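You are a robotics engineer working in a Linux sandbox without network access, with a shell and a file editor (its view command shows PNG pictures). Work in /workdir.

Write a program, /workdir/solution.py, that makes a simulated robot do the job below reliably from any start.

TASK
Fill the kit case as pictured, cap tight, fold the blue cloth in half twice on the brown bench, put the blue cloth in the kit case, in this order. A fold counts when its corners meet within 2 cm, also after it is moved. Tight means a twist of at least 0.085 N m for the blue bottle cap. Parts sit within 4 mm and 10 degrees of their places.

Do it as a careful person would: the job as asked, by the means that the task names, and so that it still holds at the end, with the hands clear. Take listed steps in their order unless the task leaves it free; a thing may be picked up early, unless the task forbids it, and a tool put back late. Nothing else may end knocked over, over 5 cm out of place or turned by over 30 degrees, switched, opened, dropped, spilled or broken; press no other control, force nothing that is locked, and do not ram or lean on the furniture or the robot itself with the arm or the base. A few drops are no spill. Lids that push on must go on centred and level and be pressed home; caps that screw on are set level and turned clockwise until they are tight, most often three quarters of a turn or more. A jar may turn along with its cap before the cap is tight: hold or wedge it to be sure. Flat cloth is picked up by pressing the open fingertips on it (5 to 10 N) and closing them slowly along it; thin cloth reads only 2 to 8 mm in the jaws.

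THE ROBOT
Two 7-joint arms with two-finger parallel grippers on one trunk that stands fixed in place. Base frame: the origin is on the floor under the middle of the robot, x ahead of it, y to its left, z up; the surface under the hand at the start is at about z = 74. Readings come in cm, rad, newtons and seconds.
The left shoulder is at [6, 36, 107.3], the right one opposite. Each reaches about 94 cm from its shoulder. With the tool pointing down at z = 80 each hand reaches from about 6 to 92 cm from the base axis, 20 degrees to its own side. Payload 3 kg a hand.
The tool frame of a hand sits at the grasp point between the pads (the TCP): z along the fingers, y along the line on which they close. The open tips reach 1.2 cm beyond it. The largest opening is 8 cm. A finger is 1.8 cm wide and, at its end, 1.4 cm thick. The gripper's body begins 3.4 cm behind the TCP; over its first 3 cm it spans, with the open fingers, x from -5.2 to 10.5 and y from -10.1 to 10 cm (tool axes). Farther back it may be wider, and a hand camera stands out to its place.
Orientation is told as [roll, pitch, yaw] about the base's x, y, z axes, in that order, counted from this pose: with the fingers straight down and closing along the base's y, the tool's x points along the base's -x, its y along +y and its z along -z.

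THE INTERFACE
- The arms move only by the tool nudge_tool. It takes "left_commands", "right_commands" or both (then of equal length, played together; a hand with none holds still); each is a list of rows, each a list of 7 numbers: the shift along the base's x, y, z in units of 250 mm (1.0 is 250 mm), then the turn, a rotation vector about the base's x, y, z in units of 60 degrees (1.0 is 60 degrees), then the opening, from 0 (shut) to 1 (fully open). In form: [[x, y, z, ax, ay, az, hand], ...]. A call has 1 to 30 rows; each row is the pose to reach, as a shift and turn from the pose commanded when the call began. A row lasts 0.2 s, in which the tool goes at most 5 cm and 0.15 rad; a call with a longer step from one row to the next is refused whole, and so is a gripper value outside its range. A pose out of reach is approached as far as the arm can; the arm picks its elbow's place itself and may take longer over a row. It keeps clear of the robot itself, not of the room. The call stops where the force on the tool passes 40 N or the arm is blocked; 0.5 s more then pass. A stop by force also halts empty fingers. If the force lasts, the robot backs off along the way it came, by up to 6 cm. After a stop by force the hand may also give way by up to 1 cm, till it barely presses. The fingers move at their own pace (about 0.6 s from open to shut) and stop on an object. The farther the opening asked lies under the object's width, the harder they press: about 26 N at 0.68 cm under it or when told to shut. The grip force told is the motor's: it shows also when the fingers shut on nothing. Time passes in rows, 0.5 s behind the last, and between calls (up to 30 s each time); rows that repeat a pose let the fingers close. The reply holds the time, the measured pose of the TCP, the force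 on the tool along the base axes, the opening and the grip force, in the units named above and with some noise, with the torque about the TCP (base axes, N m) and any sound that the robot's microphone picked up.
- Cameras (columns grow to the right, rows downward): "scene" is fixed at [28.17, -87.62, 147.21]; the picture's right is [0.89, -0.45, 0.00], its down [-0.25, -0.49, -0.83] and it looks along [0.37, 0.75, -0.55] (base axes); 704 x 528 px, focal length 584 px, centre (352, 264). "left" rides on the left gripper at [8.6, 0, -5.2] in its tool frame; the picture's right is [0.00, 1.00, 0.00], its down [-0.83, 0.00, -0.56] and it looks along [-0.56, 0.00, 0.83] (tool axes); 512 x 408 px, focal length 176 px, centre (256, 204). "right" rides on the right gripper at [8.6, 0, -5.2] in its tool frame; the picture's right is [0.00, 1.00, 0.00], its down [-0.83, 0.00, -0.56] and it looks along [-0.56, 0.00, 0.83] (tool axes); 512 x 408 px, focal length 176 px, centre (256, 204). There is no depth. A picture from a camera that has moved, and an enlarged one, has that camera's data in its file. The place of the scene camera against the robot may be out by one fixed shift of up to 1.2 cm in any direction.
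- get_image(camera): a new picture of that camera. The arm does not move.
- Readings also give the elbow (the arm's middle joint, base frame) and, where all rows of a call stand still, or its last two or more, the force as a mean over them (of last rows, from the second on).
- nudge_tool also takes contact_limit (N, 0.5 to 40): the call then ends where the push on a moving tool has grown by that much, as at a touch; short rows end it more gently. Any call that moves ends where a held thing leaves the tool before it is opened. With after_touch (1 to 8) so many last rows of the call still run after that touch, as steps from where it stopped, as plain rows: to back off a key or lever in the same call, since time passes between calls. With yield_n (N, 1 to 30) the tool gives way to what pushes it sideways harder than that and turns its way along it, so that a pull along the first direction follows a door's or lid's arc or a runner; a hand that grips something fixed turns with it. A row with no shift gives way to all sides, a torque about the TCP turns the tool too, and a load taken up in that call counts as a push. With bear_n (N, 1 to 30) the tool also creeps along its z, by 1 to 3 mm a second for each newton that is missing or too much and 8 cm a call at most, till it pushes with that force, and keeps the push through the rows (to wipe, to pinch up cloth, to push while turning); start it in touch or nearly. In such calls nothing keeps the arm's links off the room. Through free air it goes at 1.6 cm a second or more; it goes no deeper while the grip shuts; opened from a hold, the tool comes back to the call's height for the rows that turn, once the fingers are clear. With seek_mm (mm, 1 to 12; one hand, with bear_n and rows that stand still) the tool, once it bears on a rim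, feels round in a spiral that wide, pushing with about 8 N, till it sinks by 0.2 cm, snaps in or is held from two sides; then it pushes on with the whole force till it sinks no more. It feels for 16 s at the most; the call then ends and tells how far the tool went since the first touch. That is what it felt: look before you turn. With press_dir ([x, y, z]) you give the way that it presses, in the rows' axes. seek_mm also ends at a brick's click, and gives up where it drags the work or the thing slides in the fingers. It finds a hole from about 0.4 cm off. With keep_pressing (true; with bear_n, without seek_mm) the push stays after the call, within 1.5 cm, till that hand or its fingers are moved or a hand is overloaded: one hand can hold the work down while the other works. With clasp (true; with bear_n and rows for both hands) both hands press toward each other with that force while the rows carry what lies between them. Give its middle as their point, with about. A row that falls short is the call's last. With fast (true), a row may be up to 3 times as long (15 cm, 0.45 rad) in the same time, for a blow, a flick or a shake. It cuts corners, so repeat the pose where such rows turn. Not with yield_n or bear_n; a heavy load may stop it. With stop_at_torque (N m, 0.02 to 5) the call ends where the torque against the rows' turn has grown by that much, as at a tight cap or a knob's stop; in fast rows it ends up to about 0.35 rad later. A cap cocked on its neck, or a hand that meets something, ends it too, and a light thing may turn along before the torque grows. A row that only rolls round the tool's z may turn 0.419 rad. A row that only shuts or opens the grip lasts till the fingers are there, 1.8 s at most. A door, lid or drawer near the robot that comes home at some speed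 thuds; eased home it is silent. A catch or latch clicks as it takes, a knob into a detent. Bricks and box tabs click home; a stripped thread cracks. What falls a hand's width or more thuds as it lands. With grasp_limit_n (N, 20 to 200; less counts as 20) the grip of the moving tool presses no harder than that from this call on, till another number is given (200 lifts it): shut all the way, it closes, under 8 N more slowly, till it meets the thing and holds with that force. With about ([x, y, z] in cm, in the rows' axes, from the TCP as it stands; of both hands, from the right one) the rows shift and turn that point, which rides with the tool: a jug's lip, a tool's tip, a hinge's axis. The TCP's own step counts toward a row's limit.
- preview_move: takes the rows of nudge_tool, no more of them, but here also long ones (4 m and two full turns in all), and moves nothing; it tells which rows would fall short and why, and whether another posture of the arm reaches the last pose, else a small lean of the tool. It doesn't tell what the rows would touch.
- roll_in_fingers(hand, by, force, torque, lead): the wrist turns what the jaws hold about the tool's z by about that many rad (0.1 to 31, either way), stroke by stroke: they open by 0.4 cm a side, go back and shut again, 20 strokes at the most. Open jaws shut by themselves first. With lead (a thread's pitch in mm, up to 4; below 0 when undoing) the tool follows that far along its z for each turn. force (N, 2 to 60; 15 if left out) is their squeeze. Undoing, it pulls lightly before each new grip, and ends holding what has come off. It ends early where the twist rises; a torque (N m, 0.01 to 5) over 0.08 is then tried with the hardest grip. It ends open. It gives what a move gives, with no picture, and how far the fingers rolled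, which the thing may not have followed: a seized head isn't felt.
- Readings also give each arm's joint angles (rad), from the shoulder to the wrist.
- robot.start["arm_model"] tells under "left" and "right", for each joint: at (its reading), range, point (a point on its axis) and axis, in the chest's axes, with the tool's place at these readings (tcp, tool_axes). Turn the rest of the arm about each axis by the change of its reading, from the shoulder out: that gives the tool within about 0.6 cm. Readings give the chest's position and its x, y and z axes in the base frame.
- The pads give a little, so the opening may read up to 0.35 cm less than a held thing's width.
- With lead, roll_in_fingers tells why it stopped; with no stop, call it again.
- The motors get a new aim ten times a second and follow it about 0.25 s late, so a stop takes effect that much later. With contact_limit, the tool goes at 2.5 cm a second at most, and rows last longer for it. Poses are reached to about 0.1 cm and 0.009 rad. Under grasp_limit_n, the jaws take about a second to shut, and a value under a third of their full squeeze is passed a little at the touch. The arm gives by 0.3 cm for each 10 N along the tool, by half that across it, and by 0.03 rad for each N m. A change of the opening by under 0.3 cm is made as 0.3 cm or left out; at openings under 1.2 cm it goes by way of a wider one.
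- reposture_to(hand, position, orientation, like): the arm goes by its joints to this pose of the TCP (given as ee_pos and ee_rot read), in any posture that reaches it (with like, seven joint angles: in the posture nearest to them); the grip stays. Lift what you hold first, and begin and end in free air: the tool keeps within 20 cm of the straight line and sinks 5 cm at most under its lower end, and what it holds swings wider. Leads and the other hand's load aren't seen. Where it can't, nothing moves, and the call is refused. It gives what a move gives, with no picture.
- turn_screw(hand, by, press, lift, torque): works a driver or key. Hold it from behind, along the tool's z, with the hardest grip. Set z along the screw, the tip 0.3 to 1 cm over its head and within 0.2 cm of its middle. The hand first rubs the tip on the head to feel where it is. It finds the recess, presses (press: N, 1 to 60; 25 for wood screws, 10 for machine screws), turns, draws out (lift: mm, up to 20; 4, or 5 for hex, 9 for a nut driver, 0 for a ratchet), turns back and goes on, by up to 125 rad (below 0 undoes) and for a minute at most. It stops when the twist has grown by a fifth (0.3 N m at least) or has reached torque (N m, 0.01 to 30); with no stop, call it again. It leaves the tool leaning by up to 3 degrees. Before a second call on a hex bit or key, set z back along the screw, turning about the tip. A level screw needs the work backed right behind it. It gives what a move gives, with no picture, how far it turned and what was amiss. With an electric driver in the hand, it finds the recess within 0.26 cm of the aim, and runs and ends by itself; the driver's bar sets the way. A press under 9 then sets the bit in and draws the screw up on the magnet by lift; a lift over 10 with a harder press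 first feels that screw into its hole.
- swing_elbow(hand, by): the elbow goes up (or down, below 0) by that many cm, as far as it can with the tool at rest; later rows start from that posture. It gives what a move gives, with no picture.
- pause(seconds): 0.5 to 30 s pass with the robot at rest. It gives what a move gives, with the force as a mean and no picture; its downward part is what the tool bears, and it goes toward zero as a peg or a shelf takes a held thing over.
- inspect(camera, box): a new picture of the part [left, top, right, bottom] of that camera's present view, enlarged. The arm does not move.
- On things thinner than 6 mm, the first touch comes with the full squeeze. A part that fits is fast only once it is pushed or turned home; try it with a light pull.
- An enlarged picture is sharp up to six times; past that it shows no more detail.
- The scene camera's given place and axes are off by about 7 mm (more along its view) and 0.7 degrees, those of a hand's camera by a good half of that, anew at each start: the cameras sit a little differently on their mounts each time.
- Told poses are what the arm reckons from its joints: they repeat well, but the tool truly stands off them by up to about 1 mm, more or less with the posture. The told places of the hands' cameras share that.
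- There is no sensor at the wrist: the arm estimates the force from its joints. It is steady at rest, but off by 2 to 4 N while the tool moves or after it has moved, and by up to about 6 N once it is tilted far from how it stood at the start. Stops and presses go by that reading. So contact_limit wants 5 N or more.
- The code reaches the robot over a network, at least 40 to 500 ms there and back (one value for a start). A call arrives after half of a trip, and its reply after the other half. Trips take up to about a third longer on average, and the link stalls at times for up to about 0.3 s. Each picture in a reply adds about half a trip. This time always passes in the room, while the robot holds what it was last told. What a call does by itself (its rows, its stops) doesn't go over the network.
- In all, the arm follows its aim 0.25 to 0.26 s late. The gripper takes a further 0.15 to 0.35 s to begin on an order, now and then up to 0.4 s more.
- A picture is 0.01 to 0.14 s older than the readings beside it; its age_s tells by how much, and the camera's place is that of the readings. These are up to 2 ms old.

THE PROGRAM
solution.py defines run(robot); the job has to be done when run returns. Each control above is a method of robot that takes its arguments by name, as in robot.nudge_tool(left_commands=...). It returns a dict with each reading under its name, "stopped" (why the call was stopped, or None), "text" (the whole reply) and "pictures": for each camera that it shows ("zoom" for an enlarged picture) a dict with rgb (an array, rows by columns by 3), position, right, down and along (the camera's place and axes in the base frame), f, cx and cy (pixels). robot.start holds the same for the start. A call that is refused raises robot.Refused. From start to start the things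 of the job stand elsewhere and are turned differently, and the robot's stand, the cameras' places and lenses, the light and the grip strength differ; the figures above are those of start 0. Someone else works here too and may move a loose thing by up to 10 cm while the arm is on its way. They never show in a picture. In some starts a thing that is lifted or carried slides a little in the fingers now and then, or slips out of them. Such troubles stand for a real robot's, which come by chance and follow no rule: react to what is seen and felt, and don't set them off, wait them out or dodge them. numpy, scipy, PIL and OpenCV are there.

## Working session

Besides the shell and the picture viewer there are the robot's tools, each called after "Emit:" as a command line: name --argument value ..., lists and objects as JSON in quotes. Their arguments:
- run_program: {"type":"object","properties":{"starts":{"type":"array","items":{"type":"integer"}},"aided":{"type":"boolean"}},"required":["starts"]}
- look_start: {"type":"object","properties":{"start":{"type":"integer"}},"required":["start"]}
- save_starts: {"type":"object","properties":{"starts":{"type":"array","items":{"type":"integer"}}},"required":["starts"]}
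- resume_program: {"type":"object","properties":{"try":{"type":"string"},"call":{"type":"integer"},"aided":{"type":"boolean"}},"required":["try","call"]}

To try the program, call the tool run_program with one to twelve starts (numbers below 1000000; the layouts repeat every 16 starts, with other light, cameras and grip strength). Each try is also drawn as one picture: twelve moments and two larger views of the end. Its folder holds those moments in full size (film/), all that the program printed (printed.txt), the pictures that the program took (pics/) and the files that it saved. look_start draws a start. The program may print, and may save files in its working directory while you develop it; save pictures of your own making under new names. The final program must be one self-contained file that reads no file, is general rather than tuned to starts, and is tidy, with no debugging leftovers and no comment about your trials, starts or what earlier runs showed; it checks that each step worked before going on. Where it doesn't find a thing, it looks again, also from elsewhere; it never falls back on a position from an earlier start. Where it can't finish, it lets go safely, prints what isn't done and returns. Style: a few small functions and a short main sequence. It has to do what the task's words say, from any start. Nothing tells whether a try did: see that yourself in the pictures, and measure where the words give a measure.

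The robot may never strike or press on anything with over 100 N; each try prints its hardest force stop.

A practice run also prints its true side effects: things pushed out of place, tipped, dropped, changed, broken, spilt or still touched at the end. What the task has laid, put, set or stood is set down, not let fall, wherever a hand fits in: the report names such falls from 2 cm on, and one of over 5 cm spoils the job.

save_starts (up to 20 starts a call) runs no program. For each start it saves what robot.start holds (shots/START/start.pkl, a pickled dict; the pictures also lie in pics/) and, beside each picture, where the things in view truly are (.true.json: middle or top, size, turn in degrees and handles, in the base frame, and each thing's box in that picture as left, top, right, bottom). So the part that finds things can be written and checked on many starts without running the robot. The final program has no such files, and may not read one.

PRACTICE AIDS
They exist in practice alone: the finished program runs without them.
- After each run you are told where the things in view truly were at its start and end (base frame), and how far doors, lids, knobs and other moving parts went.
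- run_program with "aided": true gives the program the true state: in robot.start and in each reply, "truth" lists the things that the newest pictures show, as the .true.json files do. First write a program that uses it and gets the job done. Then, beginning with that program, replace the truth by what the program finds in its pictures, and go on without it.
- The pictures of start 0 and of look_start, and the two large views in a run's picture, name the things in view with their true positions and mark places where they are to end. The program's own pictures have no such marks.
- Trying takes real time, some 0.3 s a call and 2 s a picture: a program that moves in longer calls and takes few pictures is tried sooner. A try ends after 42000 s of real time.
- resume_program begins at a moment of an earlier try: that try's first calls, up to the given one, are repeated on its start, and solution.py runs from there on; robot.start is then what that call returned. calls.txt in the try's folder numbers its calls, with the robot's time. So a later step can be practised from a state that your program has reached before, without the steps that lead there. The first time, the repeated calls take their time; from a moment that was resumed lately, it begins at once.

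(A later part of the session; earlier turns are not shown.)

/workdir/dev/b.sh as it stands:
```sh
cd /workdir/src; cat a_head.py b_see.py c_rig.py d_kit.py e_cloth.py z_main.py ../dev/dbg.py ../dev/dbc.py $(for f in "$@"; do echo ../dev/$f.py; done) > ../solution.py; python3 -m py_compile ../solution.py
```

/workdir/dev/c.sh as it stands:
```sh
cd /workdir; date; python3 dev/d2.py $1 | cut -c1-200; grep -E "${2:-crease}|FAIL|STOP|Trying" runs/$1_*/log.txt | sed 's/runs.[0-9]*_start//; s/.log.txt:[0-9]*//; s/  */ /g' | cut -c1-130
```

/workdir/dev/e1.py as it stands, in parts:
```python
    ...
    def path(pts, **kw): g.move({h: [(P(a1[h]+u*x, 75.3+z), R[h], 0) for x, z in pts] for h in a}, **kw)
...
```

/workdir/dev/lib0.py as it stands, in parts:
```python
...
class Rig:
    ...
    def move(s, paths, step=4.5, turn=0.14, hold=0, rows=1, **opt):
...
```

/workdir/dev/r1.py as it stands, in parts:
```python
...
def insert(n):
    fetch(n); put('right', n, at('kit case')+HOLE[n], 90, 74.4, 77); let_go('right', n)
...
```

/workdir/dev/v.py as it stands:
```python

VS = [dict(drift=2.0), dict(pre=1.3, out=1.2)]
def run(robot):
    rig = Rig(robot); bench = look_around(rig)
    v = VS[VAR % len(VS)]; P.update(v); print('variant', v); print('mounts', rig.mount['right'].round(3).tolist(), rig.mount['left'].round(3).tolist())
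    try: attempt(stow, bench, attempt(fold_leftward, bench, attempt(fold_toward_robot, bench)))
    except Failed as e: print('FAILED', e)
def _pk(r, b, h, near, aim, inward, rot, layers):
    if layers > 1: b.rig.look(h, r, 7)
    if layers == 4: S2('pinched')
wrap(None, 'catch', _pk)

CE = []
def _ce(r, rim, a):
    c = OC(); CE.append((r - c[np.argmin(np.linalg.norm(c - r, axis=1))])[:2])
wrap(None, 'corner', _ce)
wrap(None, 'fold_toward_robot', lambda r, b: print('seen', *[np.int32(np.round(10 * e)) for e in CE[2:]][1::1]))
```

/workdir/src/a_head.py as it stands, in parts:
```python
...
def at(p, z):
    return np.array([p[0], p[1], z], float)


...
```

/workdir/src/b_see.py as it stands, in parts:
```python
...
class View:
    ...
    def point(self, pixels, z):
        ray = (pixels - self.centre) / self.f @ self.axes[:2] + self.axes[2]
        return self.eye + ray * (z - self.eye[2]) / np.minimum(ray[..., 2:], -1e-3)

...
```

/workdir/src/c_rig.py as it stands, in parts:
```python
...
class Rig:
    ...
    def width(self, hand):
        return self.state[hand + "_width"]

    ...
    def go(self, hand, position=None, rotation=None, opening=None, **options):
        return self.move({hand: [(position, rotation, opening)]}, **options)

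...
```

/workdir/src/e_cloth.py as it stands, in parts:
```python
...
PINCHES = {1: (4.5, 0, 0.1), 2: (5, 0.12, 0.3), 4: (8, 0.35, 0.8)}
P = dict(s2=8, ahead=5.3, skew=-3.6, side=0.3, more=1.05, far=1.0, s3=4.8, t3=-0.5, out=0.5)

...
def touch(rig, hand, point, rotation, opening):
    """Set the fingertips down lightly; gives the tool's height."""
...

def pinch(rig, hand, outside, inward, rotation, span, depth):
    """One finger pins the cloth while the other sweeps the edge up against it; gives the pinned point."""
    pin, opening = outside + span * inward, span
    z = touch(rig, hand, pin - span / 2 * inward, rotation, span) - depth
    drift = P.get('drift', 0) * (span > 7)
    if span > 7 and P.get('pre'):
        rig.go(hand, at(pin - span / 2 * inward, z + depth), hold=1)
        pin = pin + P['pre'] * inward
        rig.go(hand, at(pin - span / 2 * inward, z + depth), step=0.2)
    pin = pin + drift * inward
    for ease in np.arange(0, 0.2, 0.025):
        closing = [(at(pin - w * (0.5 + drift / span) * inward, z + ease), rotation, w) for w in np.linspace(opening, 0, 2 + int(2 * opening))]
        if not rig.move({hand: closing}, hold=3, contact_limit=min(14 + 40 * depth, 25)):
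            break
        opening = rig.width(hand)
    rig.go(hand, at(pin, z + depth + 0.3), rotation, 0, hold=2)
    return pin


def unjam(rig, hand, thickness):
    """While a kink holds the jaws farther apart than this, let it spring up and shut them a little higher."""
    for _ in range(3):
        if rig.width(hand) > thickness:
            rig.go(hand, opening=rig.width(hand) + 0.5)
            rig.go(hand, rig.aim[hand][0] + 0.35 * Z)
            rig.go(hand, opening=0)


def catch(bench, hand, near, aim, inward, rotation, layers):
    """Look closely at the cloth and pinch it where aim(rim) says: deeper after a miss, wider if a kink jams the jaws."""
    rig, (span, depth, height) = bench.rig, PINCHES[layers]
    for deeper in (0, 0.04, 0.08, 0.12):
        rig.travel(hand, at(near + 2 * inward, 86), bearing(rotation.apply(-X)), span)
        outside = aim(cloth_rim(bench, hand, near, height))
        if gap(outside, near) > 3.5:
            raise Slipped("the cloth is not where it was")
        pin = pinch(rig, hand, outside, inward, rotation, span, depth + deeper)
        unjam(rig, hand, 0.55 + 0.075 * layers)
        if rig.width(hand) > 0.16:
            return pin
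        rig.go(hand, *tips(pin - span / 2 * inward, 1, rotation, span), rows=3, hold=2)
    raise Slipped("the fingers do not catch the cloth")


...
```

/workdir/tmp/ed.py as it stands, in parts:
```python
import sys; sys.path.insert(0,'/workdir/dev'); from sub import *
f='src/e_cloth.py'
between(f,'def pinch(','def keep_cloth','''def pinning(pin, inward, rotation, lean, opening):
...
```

```bash
cd /workdir && cat dev/dbg.py dev/dbc.py; cat dev/d2.py; ls dev; ls runs | tail -30
```

```text
import os, builtins, functools
_log = open('log.txt', 'w'); TRUTH = {}; RIG = []
import re; VAR = int((re.findall(r'start(\d+)', os.getcwd()) or [0])[-1])//16
np.set_printoptions(precision=2, suppress=True, linewidth=200)
def print(*a): builtins.print('%.0f' % RIG[0].state['clock'] if RIG else '', *a, file=_log, flush=True)
def _note(r):
    for t in r.get('truth') or []:
        if 'centre' in t and t['name'] != 'brush block': TRUTH[t['name'].split()[-1]] = t
class Spy:
    def __init__(s, robot): s.r = robot; s.start = robot.start; s.Refused = robot.Refused; s.n = 0; _note(robot.start)
    def __getattr__(s, name):
        def call(**kw):
            r = getattr(s.r, name)(**kw); _note(r); s.n += 1
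            st = r.get('stopped') or ''
            if st and 'as much as was asked' not in st and 'torque grew' not in st: print('STOP #%d' % s.n, st[:130])
            for l in r['text'].split('\n'):
                if l.startswith('heard') or 'out of reach' in l or 'seek_mm' in kw and ('felt' in l or 'sank' in l or 'seek' in l): print('  #%d' % s.n, l[:170])
            return r
        return call
_init = Rig.__init__
def _i(s, robot): _init(s, Spy(robot)); RIG.append(s)
Rig.__init__ = _i
def wrap(owner, name, after=None, before=None):
    f = getattr(owner, name) if owner else globals()[name]
    def g(*a, **k):
        if before: before(*a)
        r = f(*a, **k)
        if after: after(r, *a)
        return r
    setattr(owner, name, g) if owner else globals().__setitem__(name, g)
def terr(n, p): return (p[:2]-TRUTH[n]['centre'][:2]) if n in TRUTH else p[:2]
def tstate(n): return '%s %s tilt %s yaw %s' % (n, TRUTH[n]['centre'], TRUTH[n]['tilt'], TRUTH[n]['yaw']) if n in TRUTH else n
HELD = {}
wrap(Rig, 'calibrate', lambda r, s, h, *a: r or print('CAL FAILED', h))
wrap(Bench, 'search', lambda r, s, n: TRUTH and np.abs(terr(n, r)).max() > 1 and print('search #%d' % s.rig.robot.n, n, terr(n, r)))
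wrap(Bench, 'locate', lambda r, s, h, n: print('locate #%d' % s.rig.robot.n, h, n, *(('NONE', tstate(n)) if r is None else (terr(n, r[0].place), int(r[1]), 'LYING %.0f' % r[0].yaw if r[0].lying else ''))))
def _hold(r, rig, h, n, foot):
    p, R = rig.pose(h); d = R.inv().apply(r[1]) - foot
    if r[2] is None or abs(r[2]) > 3.5 or abs(d).max() > 0.29: print('  HOLD #%d' % rig.robot.n, n, d, r[2], *(('true', R.inv().apply(TRUTH[n]['centre']-p)+THINGS[n].height/2*Z-foot, TRUTH[n]['tilt']) if TRUTH else ()))
wrap(None, 'check_hold', _hold)
LOWS = []; SEEN = []
wrap(None, 'lower', lambda r, *a: LOWS.append(r))
wrap(None, 'see_seat', lambda r, v, e, p: SEEN.append('%s %.2f' % ((r[0]-p)[:2], r[1])))
wrap(None, 'seat', lambda r, b, n, *a: print('  seat' if r and len(LOWS) < 4 else '  SEAT', n, r, len(LOWS), np.array(LOWS[-3:]), SEEN[-1]), lambda *a: LOWS.clear())
wrap(None, 'tight', lambda r, rig: r or print('  tight', r, rig.pose('right')[0]))
wrap(Bench, 'shows_packed', lambda r, s, n: r or print('  NOT PACKED', tstate(n)))
def _j(r, s, h):
    j = np.array(s.state[h + '_joint angles'])
    if max(abs(j[2]), abs(j[4])) > 0.7 and not np.allclose(HELD.get(h, 0), j, atol=.25): print('  JOINTS #%d' % s.robot.n, h, j); HELD[h] = j


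def OC(): return np.array(TRUTH['cloth']['own_corners'])
def S2(tag, r=None):
    if 'cloth' not in TRUTH: return print(tag, r and r.size.round(1))
    t = TRUTH['cloth']; c = OC()[[3, 0, 1, 2]]; d = c[1:]-c[0]
    print(tag, 'x', *['%4.1f' % v for v in d[:, 0]], ' y', *['%4.1f' % v for v in d[:, 1]], ' z', *['%3.1f' % v for v in d[:, 2]], 'top %.1f' % (t['top_z']-74), r and r.size.round(1), 'SP %.1f' % cdist(c, c).max())
wrap(None, 'pinch', lambda r, rig, h, *a: print('  shut #%d' % rig.robot.n, h, rig.width(h)))
wrap(None, 'unjam', lambda r, rig, h, t: WJ[-1] > t and print('  shut #%d UNJAM' % rig.robot.n, 'u%s' % rig.width(h)), lambda rig, h, t: WJ.append(rig.width(h))); WJ = []
def _sv(r, b, near, size, h):
    if h == 0.3: print('f1err', *((OC()[0]-OC()[3]).round(1), (OC()[1]-OC()[2]).round(1)) if TRUTH else (), r.size.round(1))
    if h > 0.4: S2('case ' if h > 0.8 else 'fold2', r)
wrap(None, 'survey_cloth', _sv)
wrap(None, 'keep_cloth', None, lambda rig, *h: (rig.state['stopped'] or min(map(rig.width, h)) < 0.15) and print('keep #%d' % rig.robot.n, [rig.width(k) for k in h]))
import sys,glob,re,numpy as np
def P(l): 
    m=re.search(r' x (.*) y (.*) z (.*) top (\S+) .*SP (\S+)',l); return [np.array(g.split(),float) for g in m.groups()]
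f=lambda a:' '.join('%d'%round(10*v) for v in a)
for run in sys.argv[1:]:
  rows=[]
  for d in glob.glob(f'/workdir/runs/{run}_*'):
    L=open(d+'/log.txt').read().split('\n'); v=''.join(l.split('variant')[1] for l in L if 'variant' in l).replace("'",'').replace(' ','')
    S=[l for l in L if ' SP ' in l]; C=[l for l in S if 'case' in l]; B=[l for l in S if 'fold2' in l]; Q=[l for l in S if 'pinched' in l]; sh=[l.split()[-1] for l in L if '  shut' in l]
    if not C or not B: rows.append(f"{v} {d.split('start')[1]} -- {sh}"); continue
    b,c=P(B[-1]),P(C[-1]); q=P(Q[-1]) if Q else b; k=[i for i,l in enumerate(L) if 'f1err' in l][0]; sh=[l.split()[-1] for l in L[k:] if '  shut' in l]
    rows.append(f"{v} {d.split('start')[1]} B {f(b[0])}|{f(b[1])} ={b[4][0]} dP {f(q[0]-b[0])}|{f(q[1]-b[1])} C {f(c[0])}|{f(c[1])} ={c[4][0]} w{' '.join(sh)}")
  print('\n'.join(sorted(rows)))
b.sh
c.sh
col.py
d.py
d2.py
dbc.py
dbg.py
e1.py
e10.py
e11.py
e12.py
e13.py
e14.py
e15.py
e2.py
e3.py
e4.py
e5.py
e6.py
e7.py
e8.py
e9.py
e_cloth_v1.py
e_cloth_v2.py
e_cloth_v3.py
e_cloth_v4.py
e_cloth_v5.py
e_cloth_v6.py
e_head.py
f1.py
f2.py
f3.py
f4.py
f5.py
f6.py
fallback_100.py
film.py
g1.py
g2.py
grid.py
h0.py
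h1.py
h10.py
h11.py
h12.py
h13.py
h14.py
h15.py
h16.py
h17.py
h2.py
h3.py
h4.py
h5.py
h6.py
h7.py
h8.py
h9.py
j.sh
k.sh
l.sh
l2.sh
l8.py
last.py
lastn.py
lib0.py
logs.sh
m.py
mk.py
multi.py
o1.py
o2.py
o3.py
o4.py
o5.py
o6.py
o7.py
off.py
pk.py
pp.py
r.sh
r1.py
sh.py
sheet.py
side.py
sub.py
t.sh
t1.py
t2.py
t3.py
t4.py
t5.py
ta.py
table.py
v.py
vis.py
vs.py
w1.py
w2.py
w3.py
w4.py
w5.py
w6.py
z.py
141_start93
142_start76
143_start36
144_start100
144_start106
144_start108
144_start109
144_start32
144_start36
144_start48
144_start53
144_start67
144_start68
144_start96
144_start99
145_start99
146_start36
147_start109
148_start112
148_start115
148_start116
148_start122
148_start124
148_start125
148_start128
148_start131
148_start132
148_start138
148_start140
148_start141
```

```bash
cd /workdir && sh dev/c.sh 148; cat dev/sub.py; python3 - <<'E'
import sys; sys.path.insert(0,'dev')
from sub import *
f='src/e_cloth.py'
s=open(f).read()
a=s.index('def pinch('); b=s.index('def unjam(')
s=s[:a]+'''def pinch(rig, hand, outside, inward, rotation, span, depth, drag):
    """One finger drags the top layer inward and pins it while the other sweeps the edge up against it; gives the pinned point."""
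    pin, opening = outside + (span + drag) * inward, span
    z = touch(rig, hand, outside + span / 2 * inward, rotation, span)
    if drag:
        rig.go(hand, at(outside + span / 2 * inward, z), hold=1)
        rig.go(hand, at(pin - span / 2 * inward, z), step=0.2)
    for ease in np.arange(0, 0.2, 0.025):
        closing = [(at(pin - w / 2 * inward, z - depth + ease), rotation, w) for w in np.linspace(opening, 0, 2 + int(2 * opening))]
        if not rig.move({hand: closing}, hold=3, contact_limit=min(14 + 40 * depth, 25)):
            break
        opening = rig.width(hand)
    rig.go(hand, at(pin, z + 0.3), rotation, 0, hold=2)
    return pin


'''+s[b:]
s=s.replace("pin = pinch(rig, hand, outside, inward, rotation, span, depth + deeper)","pin = pinch(rig, hand, outside, inward, rotation, span, depth + deeper, P['pre'] * (layers == 4))")
s=s.replace("P = dict(s2=8, ahead=5.3, skew=-3.6, side=0.3, more=1.05, far=1.0, s3=4.8, t3=-0.5, out=0.5)","P = dict(s2=8, ahead=5.35, skew=-3.2, side=0.1, more=1.05, far=2.2, s3=4.8, t3=-0.5, out=1.2, pre=1.3)")
open(f,'w').write(s)
s=open('dev/v.py').read()
s=s.replace("VS = [dict(drift=2.0), dict(pre=1.3, out=1.2)]","VS = [dict(pre=1.3, out=1.2), dict(pre=1.8, out=1.8)]")
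open('dev/v.py','w').write(s)
E
sh dev/b.sh v
```

```text
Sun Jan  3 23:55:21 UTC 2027
{drift:2.0} 128 B -9 -8 -5|-2 10 -1 =1.6 dP -1 -3 -5|1 -5 -12 C -13 -17 -14|0 -4 -18 =2.4 w0.33 0.46
{drift:2.0} 131 B -1 9 -1|-5 6 -3 =1.8 dP 0 -1 -2|1 0 -5 C 1 10 -1|0 1 -12 =1.7 w0.31 0.37
{drift:2.0} 132 B -5 -3 -3|-1 3 -3 =0.8 dP -2 -1 -3|1 1 -7 C -3 3 2|0 1 -11 =1.4 w0.42 0.34
{drift:2.0} 138 B 5 12 0|-1 3 -8 =1.6 dP -1 0 -1|-1 -1 -2 C 3 16 3|-2 1 -11 =1.8 w0.37 0.36
{drift:2.0} 140 B 4 -3 -1|5 4 1 =0.9 dP -2 -2 -13|-1 1 -12 C 0 -5 -15|1 -3 -17 =2.4 w0.34 0.36
{drift:2.0} 141 B 4 69 28|3 -66 -121 =12.6 dP -1 -12 -7|2 -10 31 C 3 7 55|2 -17 -113 =12.8 w0.94 u0.22 0.46
{pre:1.3,out:1.2} 112 B 1 11 1|-2 6 -3 =1.4 dP 0 -3 -3|0 -5 -8 C 5 17 5|0 0 -14 =1.8 w0.35 0.41
{pre:1.3,out:1.2} 115 B 5 1 9|5 5 -1 =1.6 dP 0 0 -6|0 2 -5 C 5 4 12|0 1 -9 =1.7 w0.79 u0.26 0.69
{pre:1.3,out:1.2} 116 B -12 -12 -8|-1 7 -3 =1.6 dP 0 -2 -6|1 -4 -11 C -7 0 1|-1 1 -14 =1.7 w0.32 0.4
{pre:1.3,out:1.2} 122 B -4 -2 0|-2 4 -3 =0.9 dP 0 0 2|1 2 8 C -6 -7 -3|0 0 2 =1.0 w0.42 0.65
{pre:1.3,out:1.2} 124 B 10 -1 -1|7 1 0 =1.4 dP 0 0 1|1 3 10 C 0 -7 -8|6 1 5 =1.0 w1.06 u0.32 0.61
{pre:1.3,out:1.2} 125 B -3 -1 -1|0 4 -1 =0.9 dP -1 -1 1|1 2 9 C -2 -2 -3|0 -1 1 =0.7 w0.36 0.62
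def sub(f, a, b):
    f='/workdir/'+f; s=open(f).read(); assert s.count(a)==1, (f, a, s.count(a)); open(f,'w').write(s.replace(a,b))
def between(f, a, b, new):
    f='/workdir/'+f; s=open(f).read(); i=s.index(a); j=s.index(b,i) if b else len(s); open(f,'w').write(s[:i]+new+s[j:])
```

Emit:
run_program --starts '[144,147,148,154,156,157,160,163,164,170,172,173]' --aided true

```text
start 144: the program ran to its end; ended at 231 s after 109 calls; force stops 0; side effects: none; picture: runs/149_start144/film.png
truly, at the start (base frame, cm): silver dip bottle middle [71.6, 45.4, 77.6], turned 162.0 degrees; red polish pot middle [42.6, 40.7, 76.1], turned 57.0 degrees; round brush middle [70.7, 36.8, 79.2], turned 89.0 degrees; blue bottle cap middle [42.3, 31.1, 74.8], turned 29.0 degrees; white pot lid middle [52.6, 33.1, 74.5], turned 79.0 degrees; blue cloth middle [51.8, 6.5, 74.0], its own corners [[35.5, 21.6, 74.1], [36.8, -8.7, 74.1], [67.1, -8.0, 74.1], [65.9, 22.2, 74.1]], 100% lying open; brown bench top [64.0, 8.0, 74.0], turned -90.0 degrees; kit case top [46.0, -22.0, 74.4], turned -90.0 degrees; care kit leaflet middle [84.4, -3.9, 87.3], turned -85.0 degrees; kit case middle [49.0, -22.0, 75.5], turned -90.0 degrees; brush block middle [70.7, 36.8, 75.2], turned -91.0 degrees
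truly, at the end (base frame, cm): silver dip bottle middle [71.6, 45.4, 77.6], turned 162.0 degrees; red polish pot middle [42.6, 40.7, 76.1], turned 57.0 degrees; round brush middle [70.7, 36.8, 79.2], turned 89.0 degrees; blue bottle cap middle [42.3, 31.1, 74.8], turned 29.0 degrees; white pot lid middle [52.6, 33.1, 74.5], turned 79.0 degrees; blue cloth middle [45.6, -21.1, 75.1], its own corners [[37.7, -15.1, 74.7], [37.9, -15.1, 74.8], [37.1, -16.6, 74.9], [37.8, -14.7, 74.6]], 25% lying open; brown bench top [64.0, 8.0, 74.0], turned -90.0 degrees; kit case top [46.0, -22.0, 74.4], turned -90.0 degrees; kit case middle [49.0, -22.0, 75.5], turned -90.0 degrees; care kit leaflet middle [84.4, -3.9, 87.3], turned -85.0 degrees; brush block middle [70.7, 36.8, 75.2], turned -91.0 degrees

start 147: the program ran to its end; ended at 278 s after 122 calls; force stops 0; side effects: none; picture: runs/149_start147/film.png
truly, at the start (base frame, cm): silver dip bottle middle [39.7, 26.0, 77.6], turned 147.0 degrees; red polish pot middle [69.7, 16.3, 76.2], turned 85.0 degrees; round brush middle [51.9, 34.3, 79.2], turned 119.0 degrees; blue bottle cap middle [64.9, 40.7, 74.8], turned 70.0 degrees; white pot lid middle [40.7, 39.2, 74.5], turned 68.0 degrees; blue cloth middle [57.2, 5.3, 74.0], its own corners [[40.7, 20.2, 74.1], [42.4, -10.0, 74.1], [72.7, -9.0, 74.1], [71.1, 21.2, 74.1]], 100% lying open; brown bench top [64.0, 3.0, 74.0], turned -90.0 degrees; kit case top [46.0, -27.0, 74.4], turned -90.0 degrees; care kit leaflet middle [83.7, -9.0, 87.3], turned -94.0 degrees; kit case middle [49.0, -27.0, 75.5], turned -90.0 degrees; brush block middle [51.9, 34.3, 75.2], turned -61.0 degrees
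truly, at the end (base frame, cm): silver dip bottle middle [39.7, 26.0, 77.6], turned 147.0 degrees; red polish pot middle [62.4, 14.7, 76.1], turned 84.0 degrees; round brush middle [51.9, 34.3, 79.2], turned 119.0 degrees; blue bottle cap middle [64.9, 40.7, 74.8], turned 70.0 degrees; white pot lid middle [40.7, 39.2, 74.5], turned 68.0 degrees; blue cloth middle [45.7, -26.3, 75.0], its own corners [[37.8, -19.8, 74.7], [38.8, -19.8, 75.2], [37.6, -21.3, 75.3], [37.6, -19.6, 74.6]], 26% lying open; brown bench top [64.0, 3.0, 74.0], turned -90.0 degrees; kit case top [46.0, -27.0, 74.4], turned -90.0 degrees; kit case middle [49.0, -27.0, 75.5], turned -90.0 degrees; brush block middle [51.9, 34.3, 75.2], turned -61.0 degrees; care kit leaflet middle [83.7, -9.0, 87.3], turned -94.0 degrees

start 148: the program ran to its end; ended at 227 s after 107 calls; force stops 0; side effects: none; picture: runs/149_start148/film.png
truly, at the start (base frame, cm): silver dip bottle middle [42.5, 38.1, 77.6], turned -62.0 degrees; red polish pot middle [51.6, 26.2, 76.1], turned -141.0 degrees; round brush middle [58.8, 34.0, 79.2], turned 97.0 degrees; blue bottle cap middle [57.8, 26.9, 74.8], turned -94.0 degrees; white pot lid middle [41.2, 30.7, 74.5], turned 141.0 degrees; blue cloth middle [49.1, 2.2, 74.0], its own corners [[33.4, 17.9, 74.1], [33.5, -12.4, 74.1], [63.8, -12.9, 74.1], [63.8, 17.4, 74.1]], 100% lying open; brown bench top [64.0, 3.0, 74.0], turned -90.0 degrees; kit case top [46.0, -27.0, 74.4], turned -90.0 degrees; kit case middle [49.0, -27.0, 75.5], turned -90.0 degrees; brush block middle [58.8, 34.0, 75.2], turned -83.0 degrees; care kit leaflet middle [85.5, 14.3, 87.3], turned -95.0 degrees
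truly, at the end (base frame, cm): silver dip bottle middle [42.5, 38.1, 77.6], turned -62.0 degrees; red polish pot middle [51.6, 26.2, 76.1], turned -141.0 degrees; round brush middle [58.8, 34.0, 79.2], turned 97.0 degrees; blue bottle cap middle [57.8, 26.9, 74.8], turned -94.0 degrees; white pot lid middle [41.2, 30.7, 74.5], turned 141.0 degrees; blue cloth middle [45.6, -27.4, 75.3], its own corners [[37.7, -22.2, 74.5], [38.4, -20.7, 74.7], [38.3, -20.3, 74.8], [38.8, -21.5, 74.5]], 24% lying open; brown bench top [64.0, 3.0, 74.0], turned -90.0 degrees; kit case top [46.0, -27.0, 74.4], turned -90.0 degrees; kit case middle [49.0, -27.0, 75.5], turned -90.0 degrees; brush block middle [58.8, 34.0, 75.2], turned -83.0 degrees

start 154: the program ran to its end; ended at 235 s after 115 calls; force stops 0; side effects: none; picture: runs/149_start154/film.png
truly, at the start (base frame, cm): silver dip bottle middle [39.0, 36.8, 77.6], turned -144.0 degrees; red polish pot middle [48.9, 32.5, 76.1], turned -74.0 degrees; round brush middle [51.5, 39.3, 79.2], turned 96.0 degrees; blue bottle cap middle [42.9, 53.5, 74.8], turned 52.0 degrees; white pot lid middle [35.7, 28.7, 74.5], turned -115.0 degrees; blue cloth middle [53.0, 6.7, 74.0], its own corners [[36.9, 22.0, 74.1], [37.7, -8.2, 74.1], [68.1, -8.0, 74.1], [67.3, 22.2, 74.1]], 100% lying open; brown bench top [64.0, 8.0, 74.0], turned -90.0 degrees; kit case top [46.0, -22.0, 74.4], turned -90.0 degrees; kit case middle [49.0, -22.0, 75.5], turned -90.0 degrees; brush block middle [51.5, 39.3, 75.2], turned -84.0 degrees; care kit leaflet middle [82.1, 19.6, 87.3], turned -103.0 degrees
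truly, at the end (base frame, cm): silver dip bottle middle [39.0, 36.8, 77.6], turned -144.0 degrees; red polish pot middle [48.9, 32.5, 76.1], turned -74.0 degrees; round brush middle [51.5, 39.3, 79.2], turned 96.0 degrees; blue bottle cap middle [42.9, 53.5, 74.8], turned 52.0 degrees; white pot lid middle [35.7, 28.7, 74.5], turned -115.0 degrees; blue cloth middle [45.6, -22.3, 75.1], its own corners [[37.2, -16.9, 74.6], [38.2, -16.7, 74.8], [36.6, -17.5, 74.5], [37.6, -16.7, 74.5]], 25% lying open; brown bench top [64.0, 8.0, 74.0], turned -90.0 degrees; kit case top [46.0, -22.0, 74.4], turned -90.0 degrees; kit case middle [49.0, -22.0, 75.5], turned -90.0 degrees; brush block middle [51.5, 39.3, 75.2], turned -84.0 degrees

start 156: the program ran to its end; ended at 221 s after 104 calls; force stops 0; side effects: none; picture: runs/149_start156/film.png
truly, at the start (base frame, cm): silver dip bottle middle [64.6, 27.8, 77.6], turned -18.0 degrees; red polish pot middle [48.7, 21.5, 76.1], turned 161.0 degrees; round brush middle [70.7, 20.5, 79.2], turned 67.0 degrees; blue bottle cap middle [58.5, 32.6, 74.8], turned -101.0 degrees; white pot lid middle [44.9, 28.4, 74.5], turned -148.0 degrees; blue cloth middle [49.7, -7.0, 74.0], its own corners [[31.3, 5.4, 74.1], [37.2, -24.3, 74.1], [67.1, -18.9, 74.1], [61.2, 10.8, 74.1]], 100% lying open; brown bench top [64.0, -7.0, 74.0], turned -90.0 degrees; kit case top [46.0, -37.0, 74.4], turned -90.0 degrees; brush block middle [70.7, 20.5, 75.2], turned -113.0 degrees; kit case middle [49.0, -37.0, 75.5], turned -90.0 degrees; care kit leaflet middle [84.4, -12.4, 87.3], turned -87.0 degrees
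truly, at the end (base frame, cm): silver dip bottle middle [64.6, 27.8, 77.6], turned -18.0 degrees; red polish pot middle [48.7, 21.5, 76.1], turned 161.0 degrees; round brush middle [70.7, 20.5, 79.2], turned 67.0 degrees; blue bottle cap middle [58.5, 32.6, 74.8], turned -101.0 degrees; white pot lid middle [44.9, 28.4, 74.5], turned -148.0 degrees; blue cloth middle [45.8, -37.5, 75.2], its own corners [[38.3, -31.1, 74.8], [38.8, -30.9, 74.8], [38.6, -30.8, 74.9], [38.5, -31.0, 74.5]], 23% lying open; brown bench top [64.0, -7.0, 74.0], turned -90.0 degrees; kit case top [46.0, -37.0, 74.4], turned -90.0 degrees; kit case middle [49.0, -37.0, 75.5], turned -90.0 degrees; care kit leaflet middle [84.4, -12.4, 87.3], turned -87.0 degrees

start 157: the program ran to its end; ended at 246 s after 105 calls; force stops 0; side effects: none; picture: runs/149_start157/film.png
truly, at the start (base frame, cm): silver dip bottle middle [49.0, 33.4, 77.6], turned 43.0 degrees; red polish pot middle [53.9, 23.8, 76.1], turned -135.0 degrees; round brush middle [63.9, 19.2, 79.2], turned 95.0 degrees; blue bottle cap middle [47.2, 21.2, 74.8], turned 39.0 degrees; white pot lid middle [64.5, 34.8, 74.5], turned 169.0 degrees; blue cloth middle [57.0, -3.2, 74.0], its own corners [[39.2, 10.2, 74.1], [43.6, -19.8, 74.1], [73.7, -16.0, 74.1], [69.4, 13.9, 74.1]], 100% lying open; brown bench top [69.0, -2.0, 74.0], turned -90.0 degrees; kit case top [51.0, -32.0, 74.4], turned -90.0 degrees; brush block middle [63.9, 19.2, 75.2], turned -85.0 degrees; kit case middle [54.0, -32.0, 75.5], turned -90.0 degrees; care kit leaflet middle [88.5, 1.6, 87.3], turned -79.0 degrees
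truly, at the end (base frame, cm): silver dip bottle middle [49.0, 33.4, 77.6], turned 43.0 degrees; red polish pot middle [53.9, 23.8, 76.1], turned -135.0 degrees; round brush middle [63.9, 19.2, 79.2], turned 95.0 degrees; blue bottle cap middle [47.2, 21.2, 74.8], turned 39.0 degrees; white pot lid middle [64.5, 34.8, 74.5], turned 169.0 degrees; blue cloth middle [50.7, -31.6, 75.1], its own corners [[42.9, -24.9, 74.7], [43.9, -24.8, 75.1], [43.1, -26.4, 75.1], [43.0, -24.8, 74.5]], 25% lying open; brown bench top [69.0, -2.0, 74.0], turned -90.0 degrees; kit case top [51.0, -32.0, 74.4], turned -90.0 degrees; kit case middle [54.0, -32.0, 75.5], turned -90.0 degrees

start 160: the program ran to its end; ended at 255 s after 112 calls; force stops 0; side effects: none; picture: runs/149_start160/film.png
truly, at the start (base frame, cm): silver dip bottle middle [71.6, 45.4, 77.6], turned 162.0 degrees; red polish pot middle [42.6, 40.7, 76.1], turned 57.0 degrees; round brush middle [70.7, 36.8, 79.2], turned 89.0 degrees; blue bottle cap middle [42.3, 31.1, 74.8], turned 29.0 degrees; white pot lid middle [52.6, 33.1, 74.5], turned 79.0 degrees; blue cloth middle [51.8, 6.5, 74.0], its own corners [[35.5, 21.6, 74.1], [36.8, -8.7, 74.1], [67.1, -8.0, 74.1], [65.9, 22.2, 74.1]], 100% lying open; brown bench top [64.0, 8.0, 74.0], turned -90.0 degrees; kit case top [46.0, -22.0, 74.4], turned -90.0 degrees; brush block middle [70.7, 36.8, 75.2], turned -91.0 degrees; kit case middle [49.0, -22.0, 75.5], turned -90.0 degrees; care kit leaflet middle [84.4, -3.9, 87.3], turned -85.0 degrees
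truly, at the end (base frame, cm): silver dip bottle middle [71.6, 45.4, 77.6], turned 162.0 degrees; red polish pot middle [42.6, 40.7, 76.1], turned 57.0 degrees; round brush middle [70.7, 36.8, 79.2], turned 89.0 degrees; blue bottle cap middle [42.3, 31.1, 74.8], turned 29.0 degrees; white pot lid middle [52.6, 33.1, 74.5], turned 79.0 degrees; blue cloth middle [45.6, -22.7, 75.1], its own corners [[37.4, -16.7, 74.6], [37.8, -16.6, 75.2], [37.6, -17.5, 75.3], [38.6, -16.4, 74.5]], 24% lying open; brown bench top [64.0, 8.0, 74.0], turned -90.0 degrees; kit case top [46.0, -22.0, 74.4], turned -90.0 degrees; kit case middle [49.0, -22.0, 75.5], turned -90.0 degrees; care kit leaflet middle [84.4, -3.9, 87.3], turned -85.0 degrees; brush block middle [70.7, 36.8, 75.2], turned -91.0 degrees

start 163: the program ran to its end; ended at 244 s after 121 calls; force stops 0; side effects: none; picture: runs/149_start163/film.png
truly, at the start (base frame, cm): silver dip bottle middle [39.7, 26.0, 77.6], turned 147.0 degrees; red polish pot middle [69.7, 16.2, 76.2], turned 85.0 degrees; round brush middle [51.9, 34.2, 79.2], turned 119.0 degrees; blue bottle cap middle [64.9, 40.7, 74.8], turned 70.0 degrees; white pot lid middle [40.7, 39.1, 74.5], turned 68.0 degrees; blue cloth middle [57.2, 5.3, 74.0], its own corners [[40.7, 20.2, 74.1], [42.4, -10.1, 74.1], [72.7, -9.0, 74.1], [71.1, 21.2, 74.1]], 100% lying open; brown bench top [64.0, 3.0, 74.0], turned -90.0 degrees; kit case top [46.0, -27.0, 74.4], turned -90.0 degrees; care kit leaflet middle [83.7, -9.0, 87.3], turned -94.0 degrees; brush block middle [51.9, 34.2, 75.2], turned -61.0 degrees; kit case middle [49.0, -27.0, 75.5], turned -90.0 degrees
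truly, at the end (base frame, cm): silver dip bottle middle [39.7, 26.0, 77.6], turned 147.0 degrees; red polish pot middle [62.6, 14.8, 76.1], turned 83.0 degrees; round brush middle [51.9, 34.2, 79.2], turned 119.0 degrees; blue bottle cap middle [64.9, 40.7, 74.8], turned 70.0 degrees; white pot lid middle [40.7, 39.1, 74.5], turned 68.0 degrees; blue cloth middle [45.7, -26.2, 75.3], its own corners [[38.0, -19.7, 74.6], [39.1, -19.7, 75.4], [38.4, -20.8, 75.1], [38.0, -19.5, 74.5]], 24% lying open; brown bench top [64.0, 3.0, 74.0], turned -90.0 degrees; kit case top [46.0, -27.0, 74.4], turned -90.0 degrees; kit case middle [49.0, -27.0, 75.5], turned -90.0 degrees; brush block middle [51.9, 34.2, 75.2], turned -61.0 degrees; care kit leaflet middle [83.7, -9.0, 87.3], turned -94.0 degrees

start 164: the program ran to its end; ended at 288 s after 115 calls; force stops 0; side effects: none; picture: runs/149_start164/film.png
truly, at the start (base frame, cm): silver dip bottle middle [42.5, 38.1, 77.6], turned -62.0 degrees; red polish pot middle [51.6, 26.2, 76.1], turned -141.0 degrees; round brush middle [58.8, 34.0, 79.2], turned 97.0 degrees; blue bottle cap middle [57.8, 26.9, 74.8], turned -94.0 degrees; white pot lid middle [41.2, 30.7, 74.5], turned 141.0 degrees; blue cloth middle [49.1, 2.2, 74.0], its own corners [[33.4, 17.9, 74.1], [33.5, -12.4, 74.1], [63.8, -12.9, 74.1], [63.8, 17.4, 74.1]], 100% lying open; brown bench top [64.0, 3.0, 74.0], turned -90.0 degrees; kit case top [46.0, -27.0, 74.4], turned -90.0 degrees; brush block middle [58.8, 34.0, 75.2], turned -83.0 degrees; kit case middle [49.0, -27.0, 75.5], turned -90.0 degrees
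truly, at the end (base frame, cm): silver dip bottle middle [42.5, 38.1, 77.6], turned -62.0 degrees; red polish pot middle [51.6, 26.2, 76.1], turned -141.0 degrees; round brush middle [58.8, 34.0, 79.2], turned 97.0 degrees; blue bottle cap middle [57.8, 26.9, 74.8], turned -94.0 degrees; white pot lid middle [41.2, 30.7, 74.5], turned 141.0 degrees; blue cloth middle [45.5, -27.0, 75.5], its own corners [[37.4, -21.3, 74.5], [38.1, -21.1, 75.1], [38.3, -21.0, 75.1], [38.3, -21.2, 74.5]], 22% lying open; brown bench top [64.0, 3.0, 74.0], turned -90.0 degrees; kit case top [46.0, -27.0, 74.4], turned -90.0 degrees; kit case middle [49.0, -27.0, 75.5], turned -90.0 degrees; brush block middle [58.8, 34.0, 75.2], turned -83.0 degrees

start 170: the program ran to its end; ended at 241 s after 116 calls; force stops 0; side effects: none; picture: runs/149_start170/film.png
truly, at the start (base frame, cm): silver dip bottle middle [39.0, 36.7, 77.6], turned -144.0 degrees; red polish pot middle [48.9, 32.5, 76.1], turned -74.0 degrees; round brush middle [51.5, 39.3, 79.2], turned 96.0 degrees; blue bottle cap middle [42.9, 53.5, 74.8], turned 52.0 degrees; white pot lid middle [35.7, 28.6, 74.5], turned -115.0 degrees; blue cloth middle [53.0, 6.7, 74.0], its own corners [[36.9, 22.0, 74.1], [37.7, -8.2, 74.1], [68.1, -8.0, 74.1], [67.3, 22.2, 74.1]], 100% lying open; brown bench top [64.0, 8.0, 74.0], turned -90.0 degrees; kit case top [46.0, -22.0, 74.4], turned -90.0 degrees; brush block middle [51.5, 39.3, 75.2], turned -84.0 degrees; kit case middle [49.0, -22.0, 75.5], turned -90.0 degrees; care kit leaflet middle [82.1, 19.5, 87.3], turned -103.0 degrees
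truly, at the end (base frame, cm): silver dip bottle middle [39.0, 36.7, 77.6], turned -144.0 degrees; red polish pot middle [48.9, 32.5, 76.1], turned -74.0 degrees; round brush middle [51.5, 39.3, 79.2], turned 96.0 degrees; blue bottle cap middle [42.9, 53.5, 74.8], turned 52.0 degrees; white pot lid middle [35.7, 28.6, 74.5], turned -115.0 degrees; blue cloth middle [45.6, -22.1, 75.1], its own corners [[37.9, -16.1, 75.1], [38.1, -16.1, 75.1], [37.9, -15.9, 75.3], [37.9, -16.1, 74.5]], 24% lying open; brown bench top [64.0, 8.0, 74.0], turned -90.0 degrees; kit case top [46.0, -22.0, 74.4], turned -90.0 degrees; kit case middle [49.0, -22.0, 75.5], turned -90.0 degrees; brush block middle [51.5, 39.3, 75.2], turned -84.0 degrees

start 172: the program ran to its end; ended at 242 s after 115 calls; force stops 0; side effects: none; picture: runs/149_start172/film.png
truly, at the start (base frame, cm): silver dip bottle middle [64.6, 27.9, 77.6], turned -18.0 degrees; red polish pot middle [48.7, 21.5, 76.1], turned 161.0 degrees; round brush middle [70.7, 20.5, 79.2], turned 67.0 degrees; blue bottle cap middle [58.5, 32.6, 74.8], turned -101.0 degrees; white pot lid middle [44.9, 28.4, 74.5], turned -148.0 degrees; blue cloth middle [49.7, -7.0, 74.0], its own corners [[31.3, 5.4, 74.1], [37.2, -24.3, 74.1], [67.1, -18.9, 74.1], [61.2, 10.8, 74.1]], 100% lying open; brown bench top [64.0, -7.0, 74.0], turned -90.0 degrees; kit case top [46.0, -37.0, 74.4], turned -90.0 degrees; care kit leaflet middle [84.4, -12.3, 87.3], turned -87.0 degrees; brush block middle [70.7, 20.5, 75.2], turned -113.0 degrees; kit case middle [49.0, -37.0, 75.5], turned -90.0 degrees
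truly, at the end (base frame, cm): silver dip bottle middle [64.6, 27.9, 77.6], turned -18.0 degrees; red polish pot middle [48.7, 21.5, 76.1], turned 161.0 degrees; round brush middle [70.7, 20.5, 79.2], turned 67.0 degrees; blue bottle cap middle [58.5, 32.6, 74.8], turned -101.0 degrees; white pot lid middle [44.9, 28.4, 74.5], turned -148.0 degrees; blue cloth middle [45.8, -35.7, 75.1], its own corners [[38.2, -29.0, 74.9], [39.1, -29.0, 75.1], [38.1, -30.3, 75.1], [37.6, -29.1, 74.5]], 25% lying open; brown bench top [64.0, -7.0, 74.0], turned -90.0 degrees; kit case top [46.0, -37.0, 74.4], turned -90.0 degrees; kit case middle [49.0, -37.0, 75.5], turned -90.0 degrees; care kit leaflet middle [84.4, -12.3, 87.3], turned -87.0 degrees

start 173: the program ran to its end; ended at 221 s after 105 calls; force stops 0; side effects: none; picture: runs/149_start173/film.png
truly, at the start (base frame, cm): silver dip bottle middle [49.0, 33.4, 77.6], turned 43.0 degrees; red polish pot middle [53.9, 23.8, 76.1], turned -135.0 degrees; round brush middle [63.9, 19.2, 79.2], turned 95.0 degrees; blue bottle cap middle [47.2, 21.2, 74.8], turned 39.0 degrees; white pot lid middle [64.5, 34.8, 74.5], turned 169.0 degrees; blue cloth middle [57.0, -3.2, 74.0], its own corners [[39.2, 10.2, 74.1], [43.6, -19.8, 74.1], [73.7, -16.0, 74.1], [69.4, 13.9, 74.1]], 100% lying open; brown bench top [69.0, -2.0, 74.0], turned -90.0 degrees; kit case top [51.0, -32.0, 74.4], turned -90.0 degrees; brush block middle [63.9, 19.2, 75.2], turned -85.0 degrees; kit case middle [54.0, -32.0, 75.5], turned -90.0 degrees; care kit leaflet middle [88.5, 1.6, 87.3], turned -79.0 degrees
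truly, at the end (base frame, cm): silver dip bottle middle [49.0, 33.4, 77.6], turned 43.0 degrees; red polish pot middle [53.9, 23.8, 76.1], turned -135.0 degrees; round brush middle [63.9, 19.2, 79.2], turned 95.0 degrees; blue bottle cap middle [47.2, 21.2, 74.8], turned 39.0 degrees; white pot lid middle [64.5, 34.8, 74.5], turned 169.0 degrees; blue cloth middle [50.8, -32.2, 75.2], its own corners [[43.1, -26.1, 74.6], [43.4, -26.2, 74.9], [43.3, -25.9, 75.0], [43.4, -26.2, 74.5]], 23% lying open; brown bench top [69.0, -2.0, 74.0], turned -90.0 degrees; kit case top [51.0, -32.0, 74.4], turned -90.0 degrees; kit case middle [54.0, -32.0, 75.5], turned -90.0 degrees
```

```bash
cd /workdir && sh dev/c.sh 149
```

```text
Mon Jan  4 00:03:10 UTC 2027
{pre:1.3,out:1.2} 160 B -12 -11 -8|-1 7 -2 =1.5 dP -1 1 -8|-1 -1 -8 C -12 -8 -10|-3 -2 -11 =1.7 w0.34 0.41
{pre:1.3,out:1.2} 163 B 3 6 -1|-3 0 -11 =2.6 dP -3 -2 -3|1 3 2 C 0 11 4|-2 -2 -13 =1.5 w0.43 0.39
{pre:1.3,out:1.2} 164 B -8 -7 -5|1 5 -4 =1.1 dP -1 0 -1|0 1 8 C -9 -2 0|-1 1 2 =1.1 w0.35 0.35
{pre:1.3,out:1.2} 170 B -1 -1 -3|-3 3 -3 =0.9 dP -2 -1 2|0 2 8 C 0 2 0|0 0 2 =0.8 w0.34 0.68
{pre:1.3,out:1.2} 172 B 4 6 -1|-1 1 -6 =1.2 dP -1 0 -3|1 1 -4 C 6 15 5|1 1 -12 =1.6 w0.4 0.53
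{pre:1.3,out:1.2} 173 B -3 4 0|1 9 -2 =1.2 dP 0 -1 4|0 1 14 C -3 0 -1|1 0 3 =0.6 w0.32 0.58
{pre:1.8,out:1.8} 144 B 0 7 2|-1 4 -4 =1.1 dP -1 -1 -4|0 0 -6 C -1 1 -7|-4 -4 -19 =2.0 w0.44 0.67
{pre:1.8,out:1.8} 147 B 1 10 -1|-3 1 -8 =1.5 dP 0 0 -3|0 1 -3 C 2 12 0|-2 -2 -17 =1.9 w0.32 0.67
{pre:1.8,out:1.8} 148 B -5 4 0|-2 12 3 =1.8 dP -1 -1 1|1 0 10 C -11 -4 -5|-7 8 12 =2.0 w0.38 0.46
{pre:1.8,out:1.8} 154 B 0 13 2|-5 6 -5 =1.8 dP -1 -4 -11|1 -2 -5 C -4 6 -10|-2 0 -8 =1.8 w0.31 0.67
{pre:1.8,out:1.8} 156 B -2 2 -1|-1 6 -2 =1.1 dP -1 -1 -1|1 0 8 C -2 3 1|-1 1 2 =0.5 w0.37 0.35
{pre:1.8,out:1.8} 157 B -3 3 -3|-1 6 -4 =1.2 dP -1 0 -4|1 1 -6 C -1 9 1|-1 0 -16 =1.8 w0.31 0.39
```

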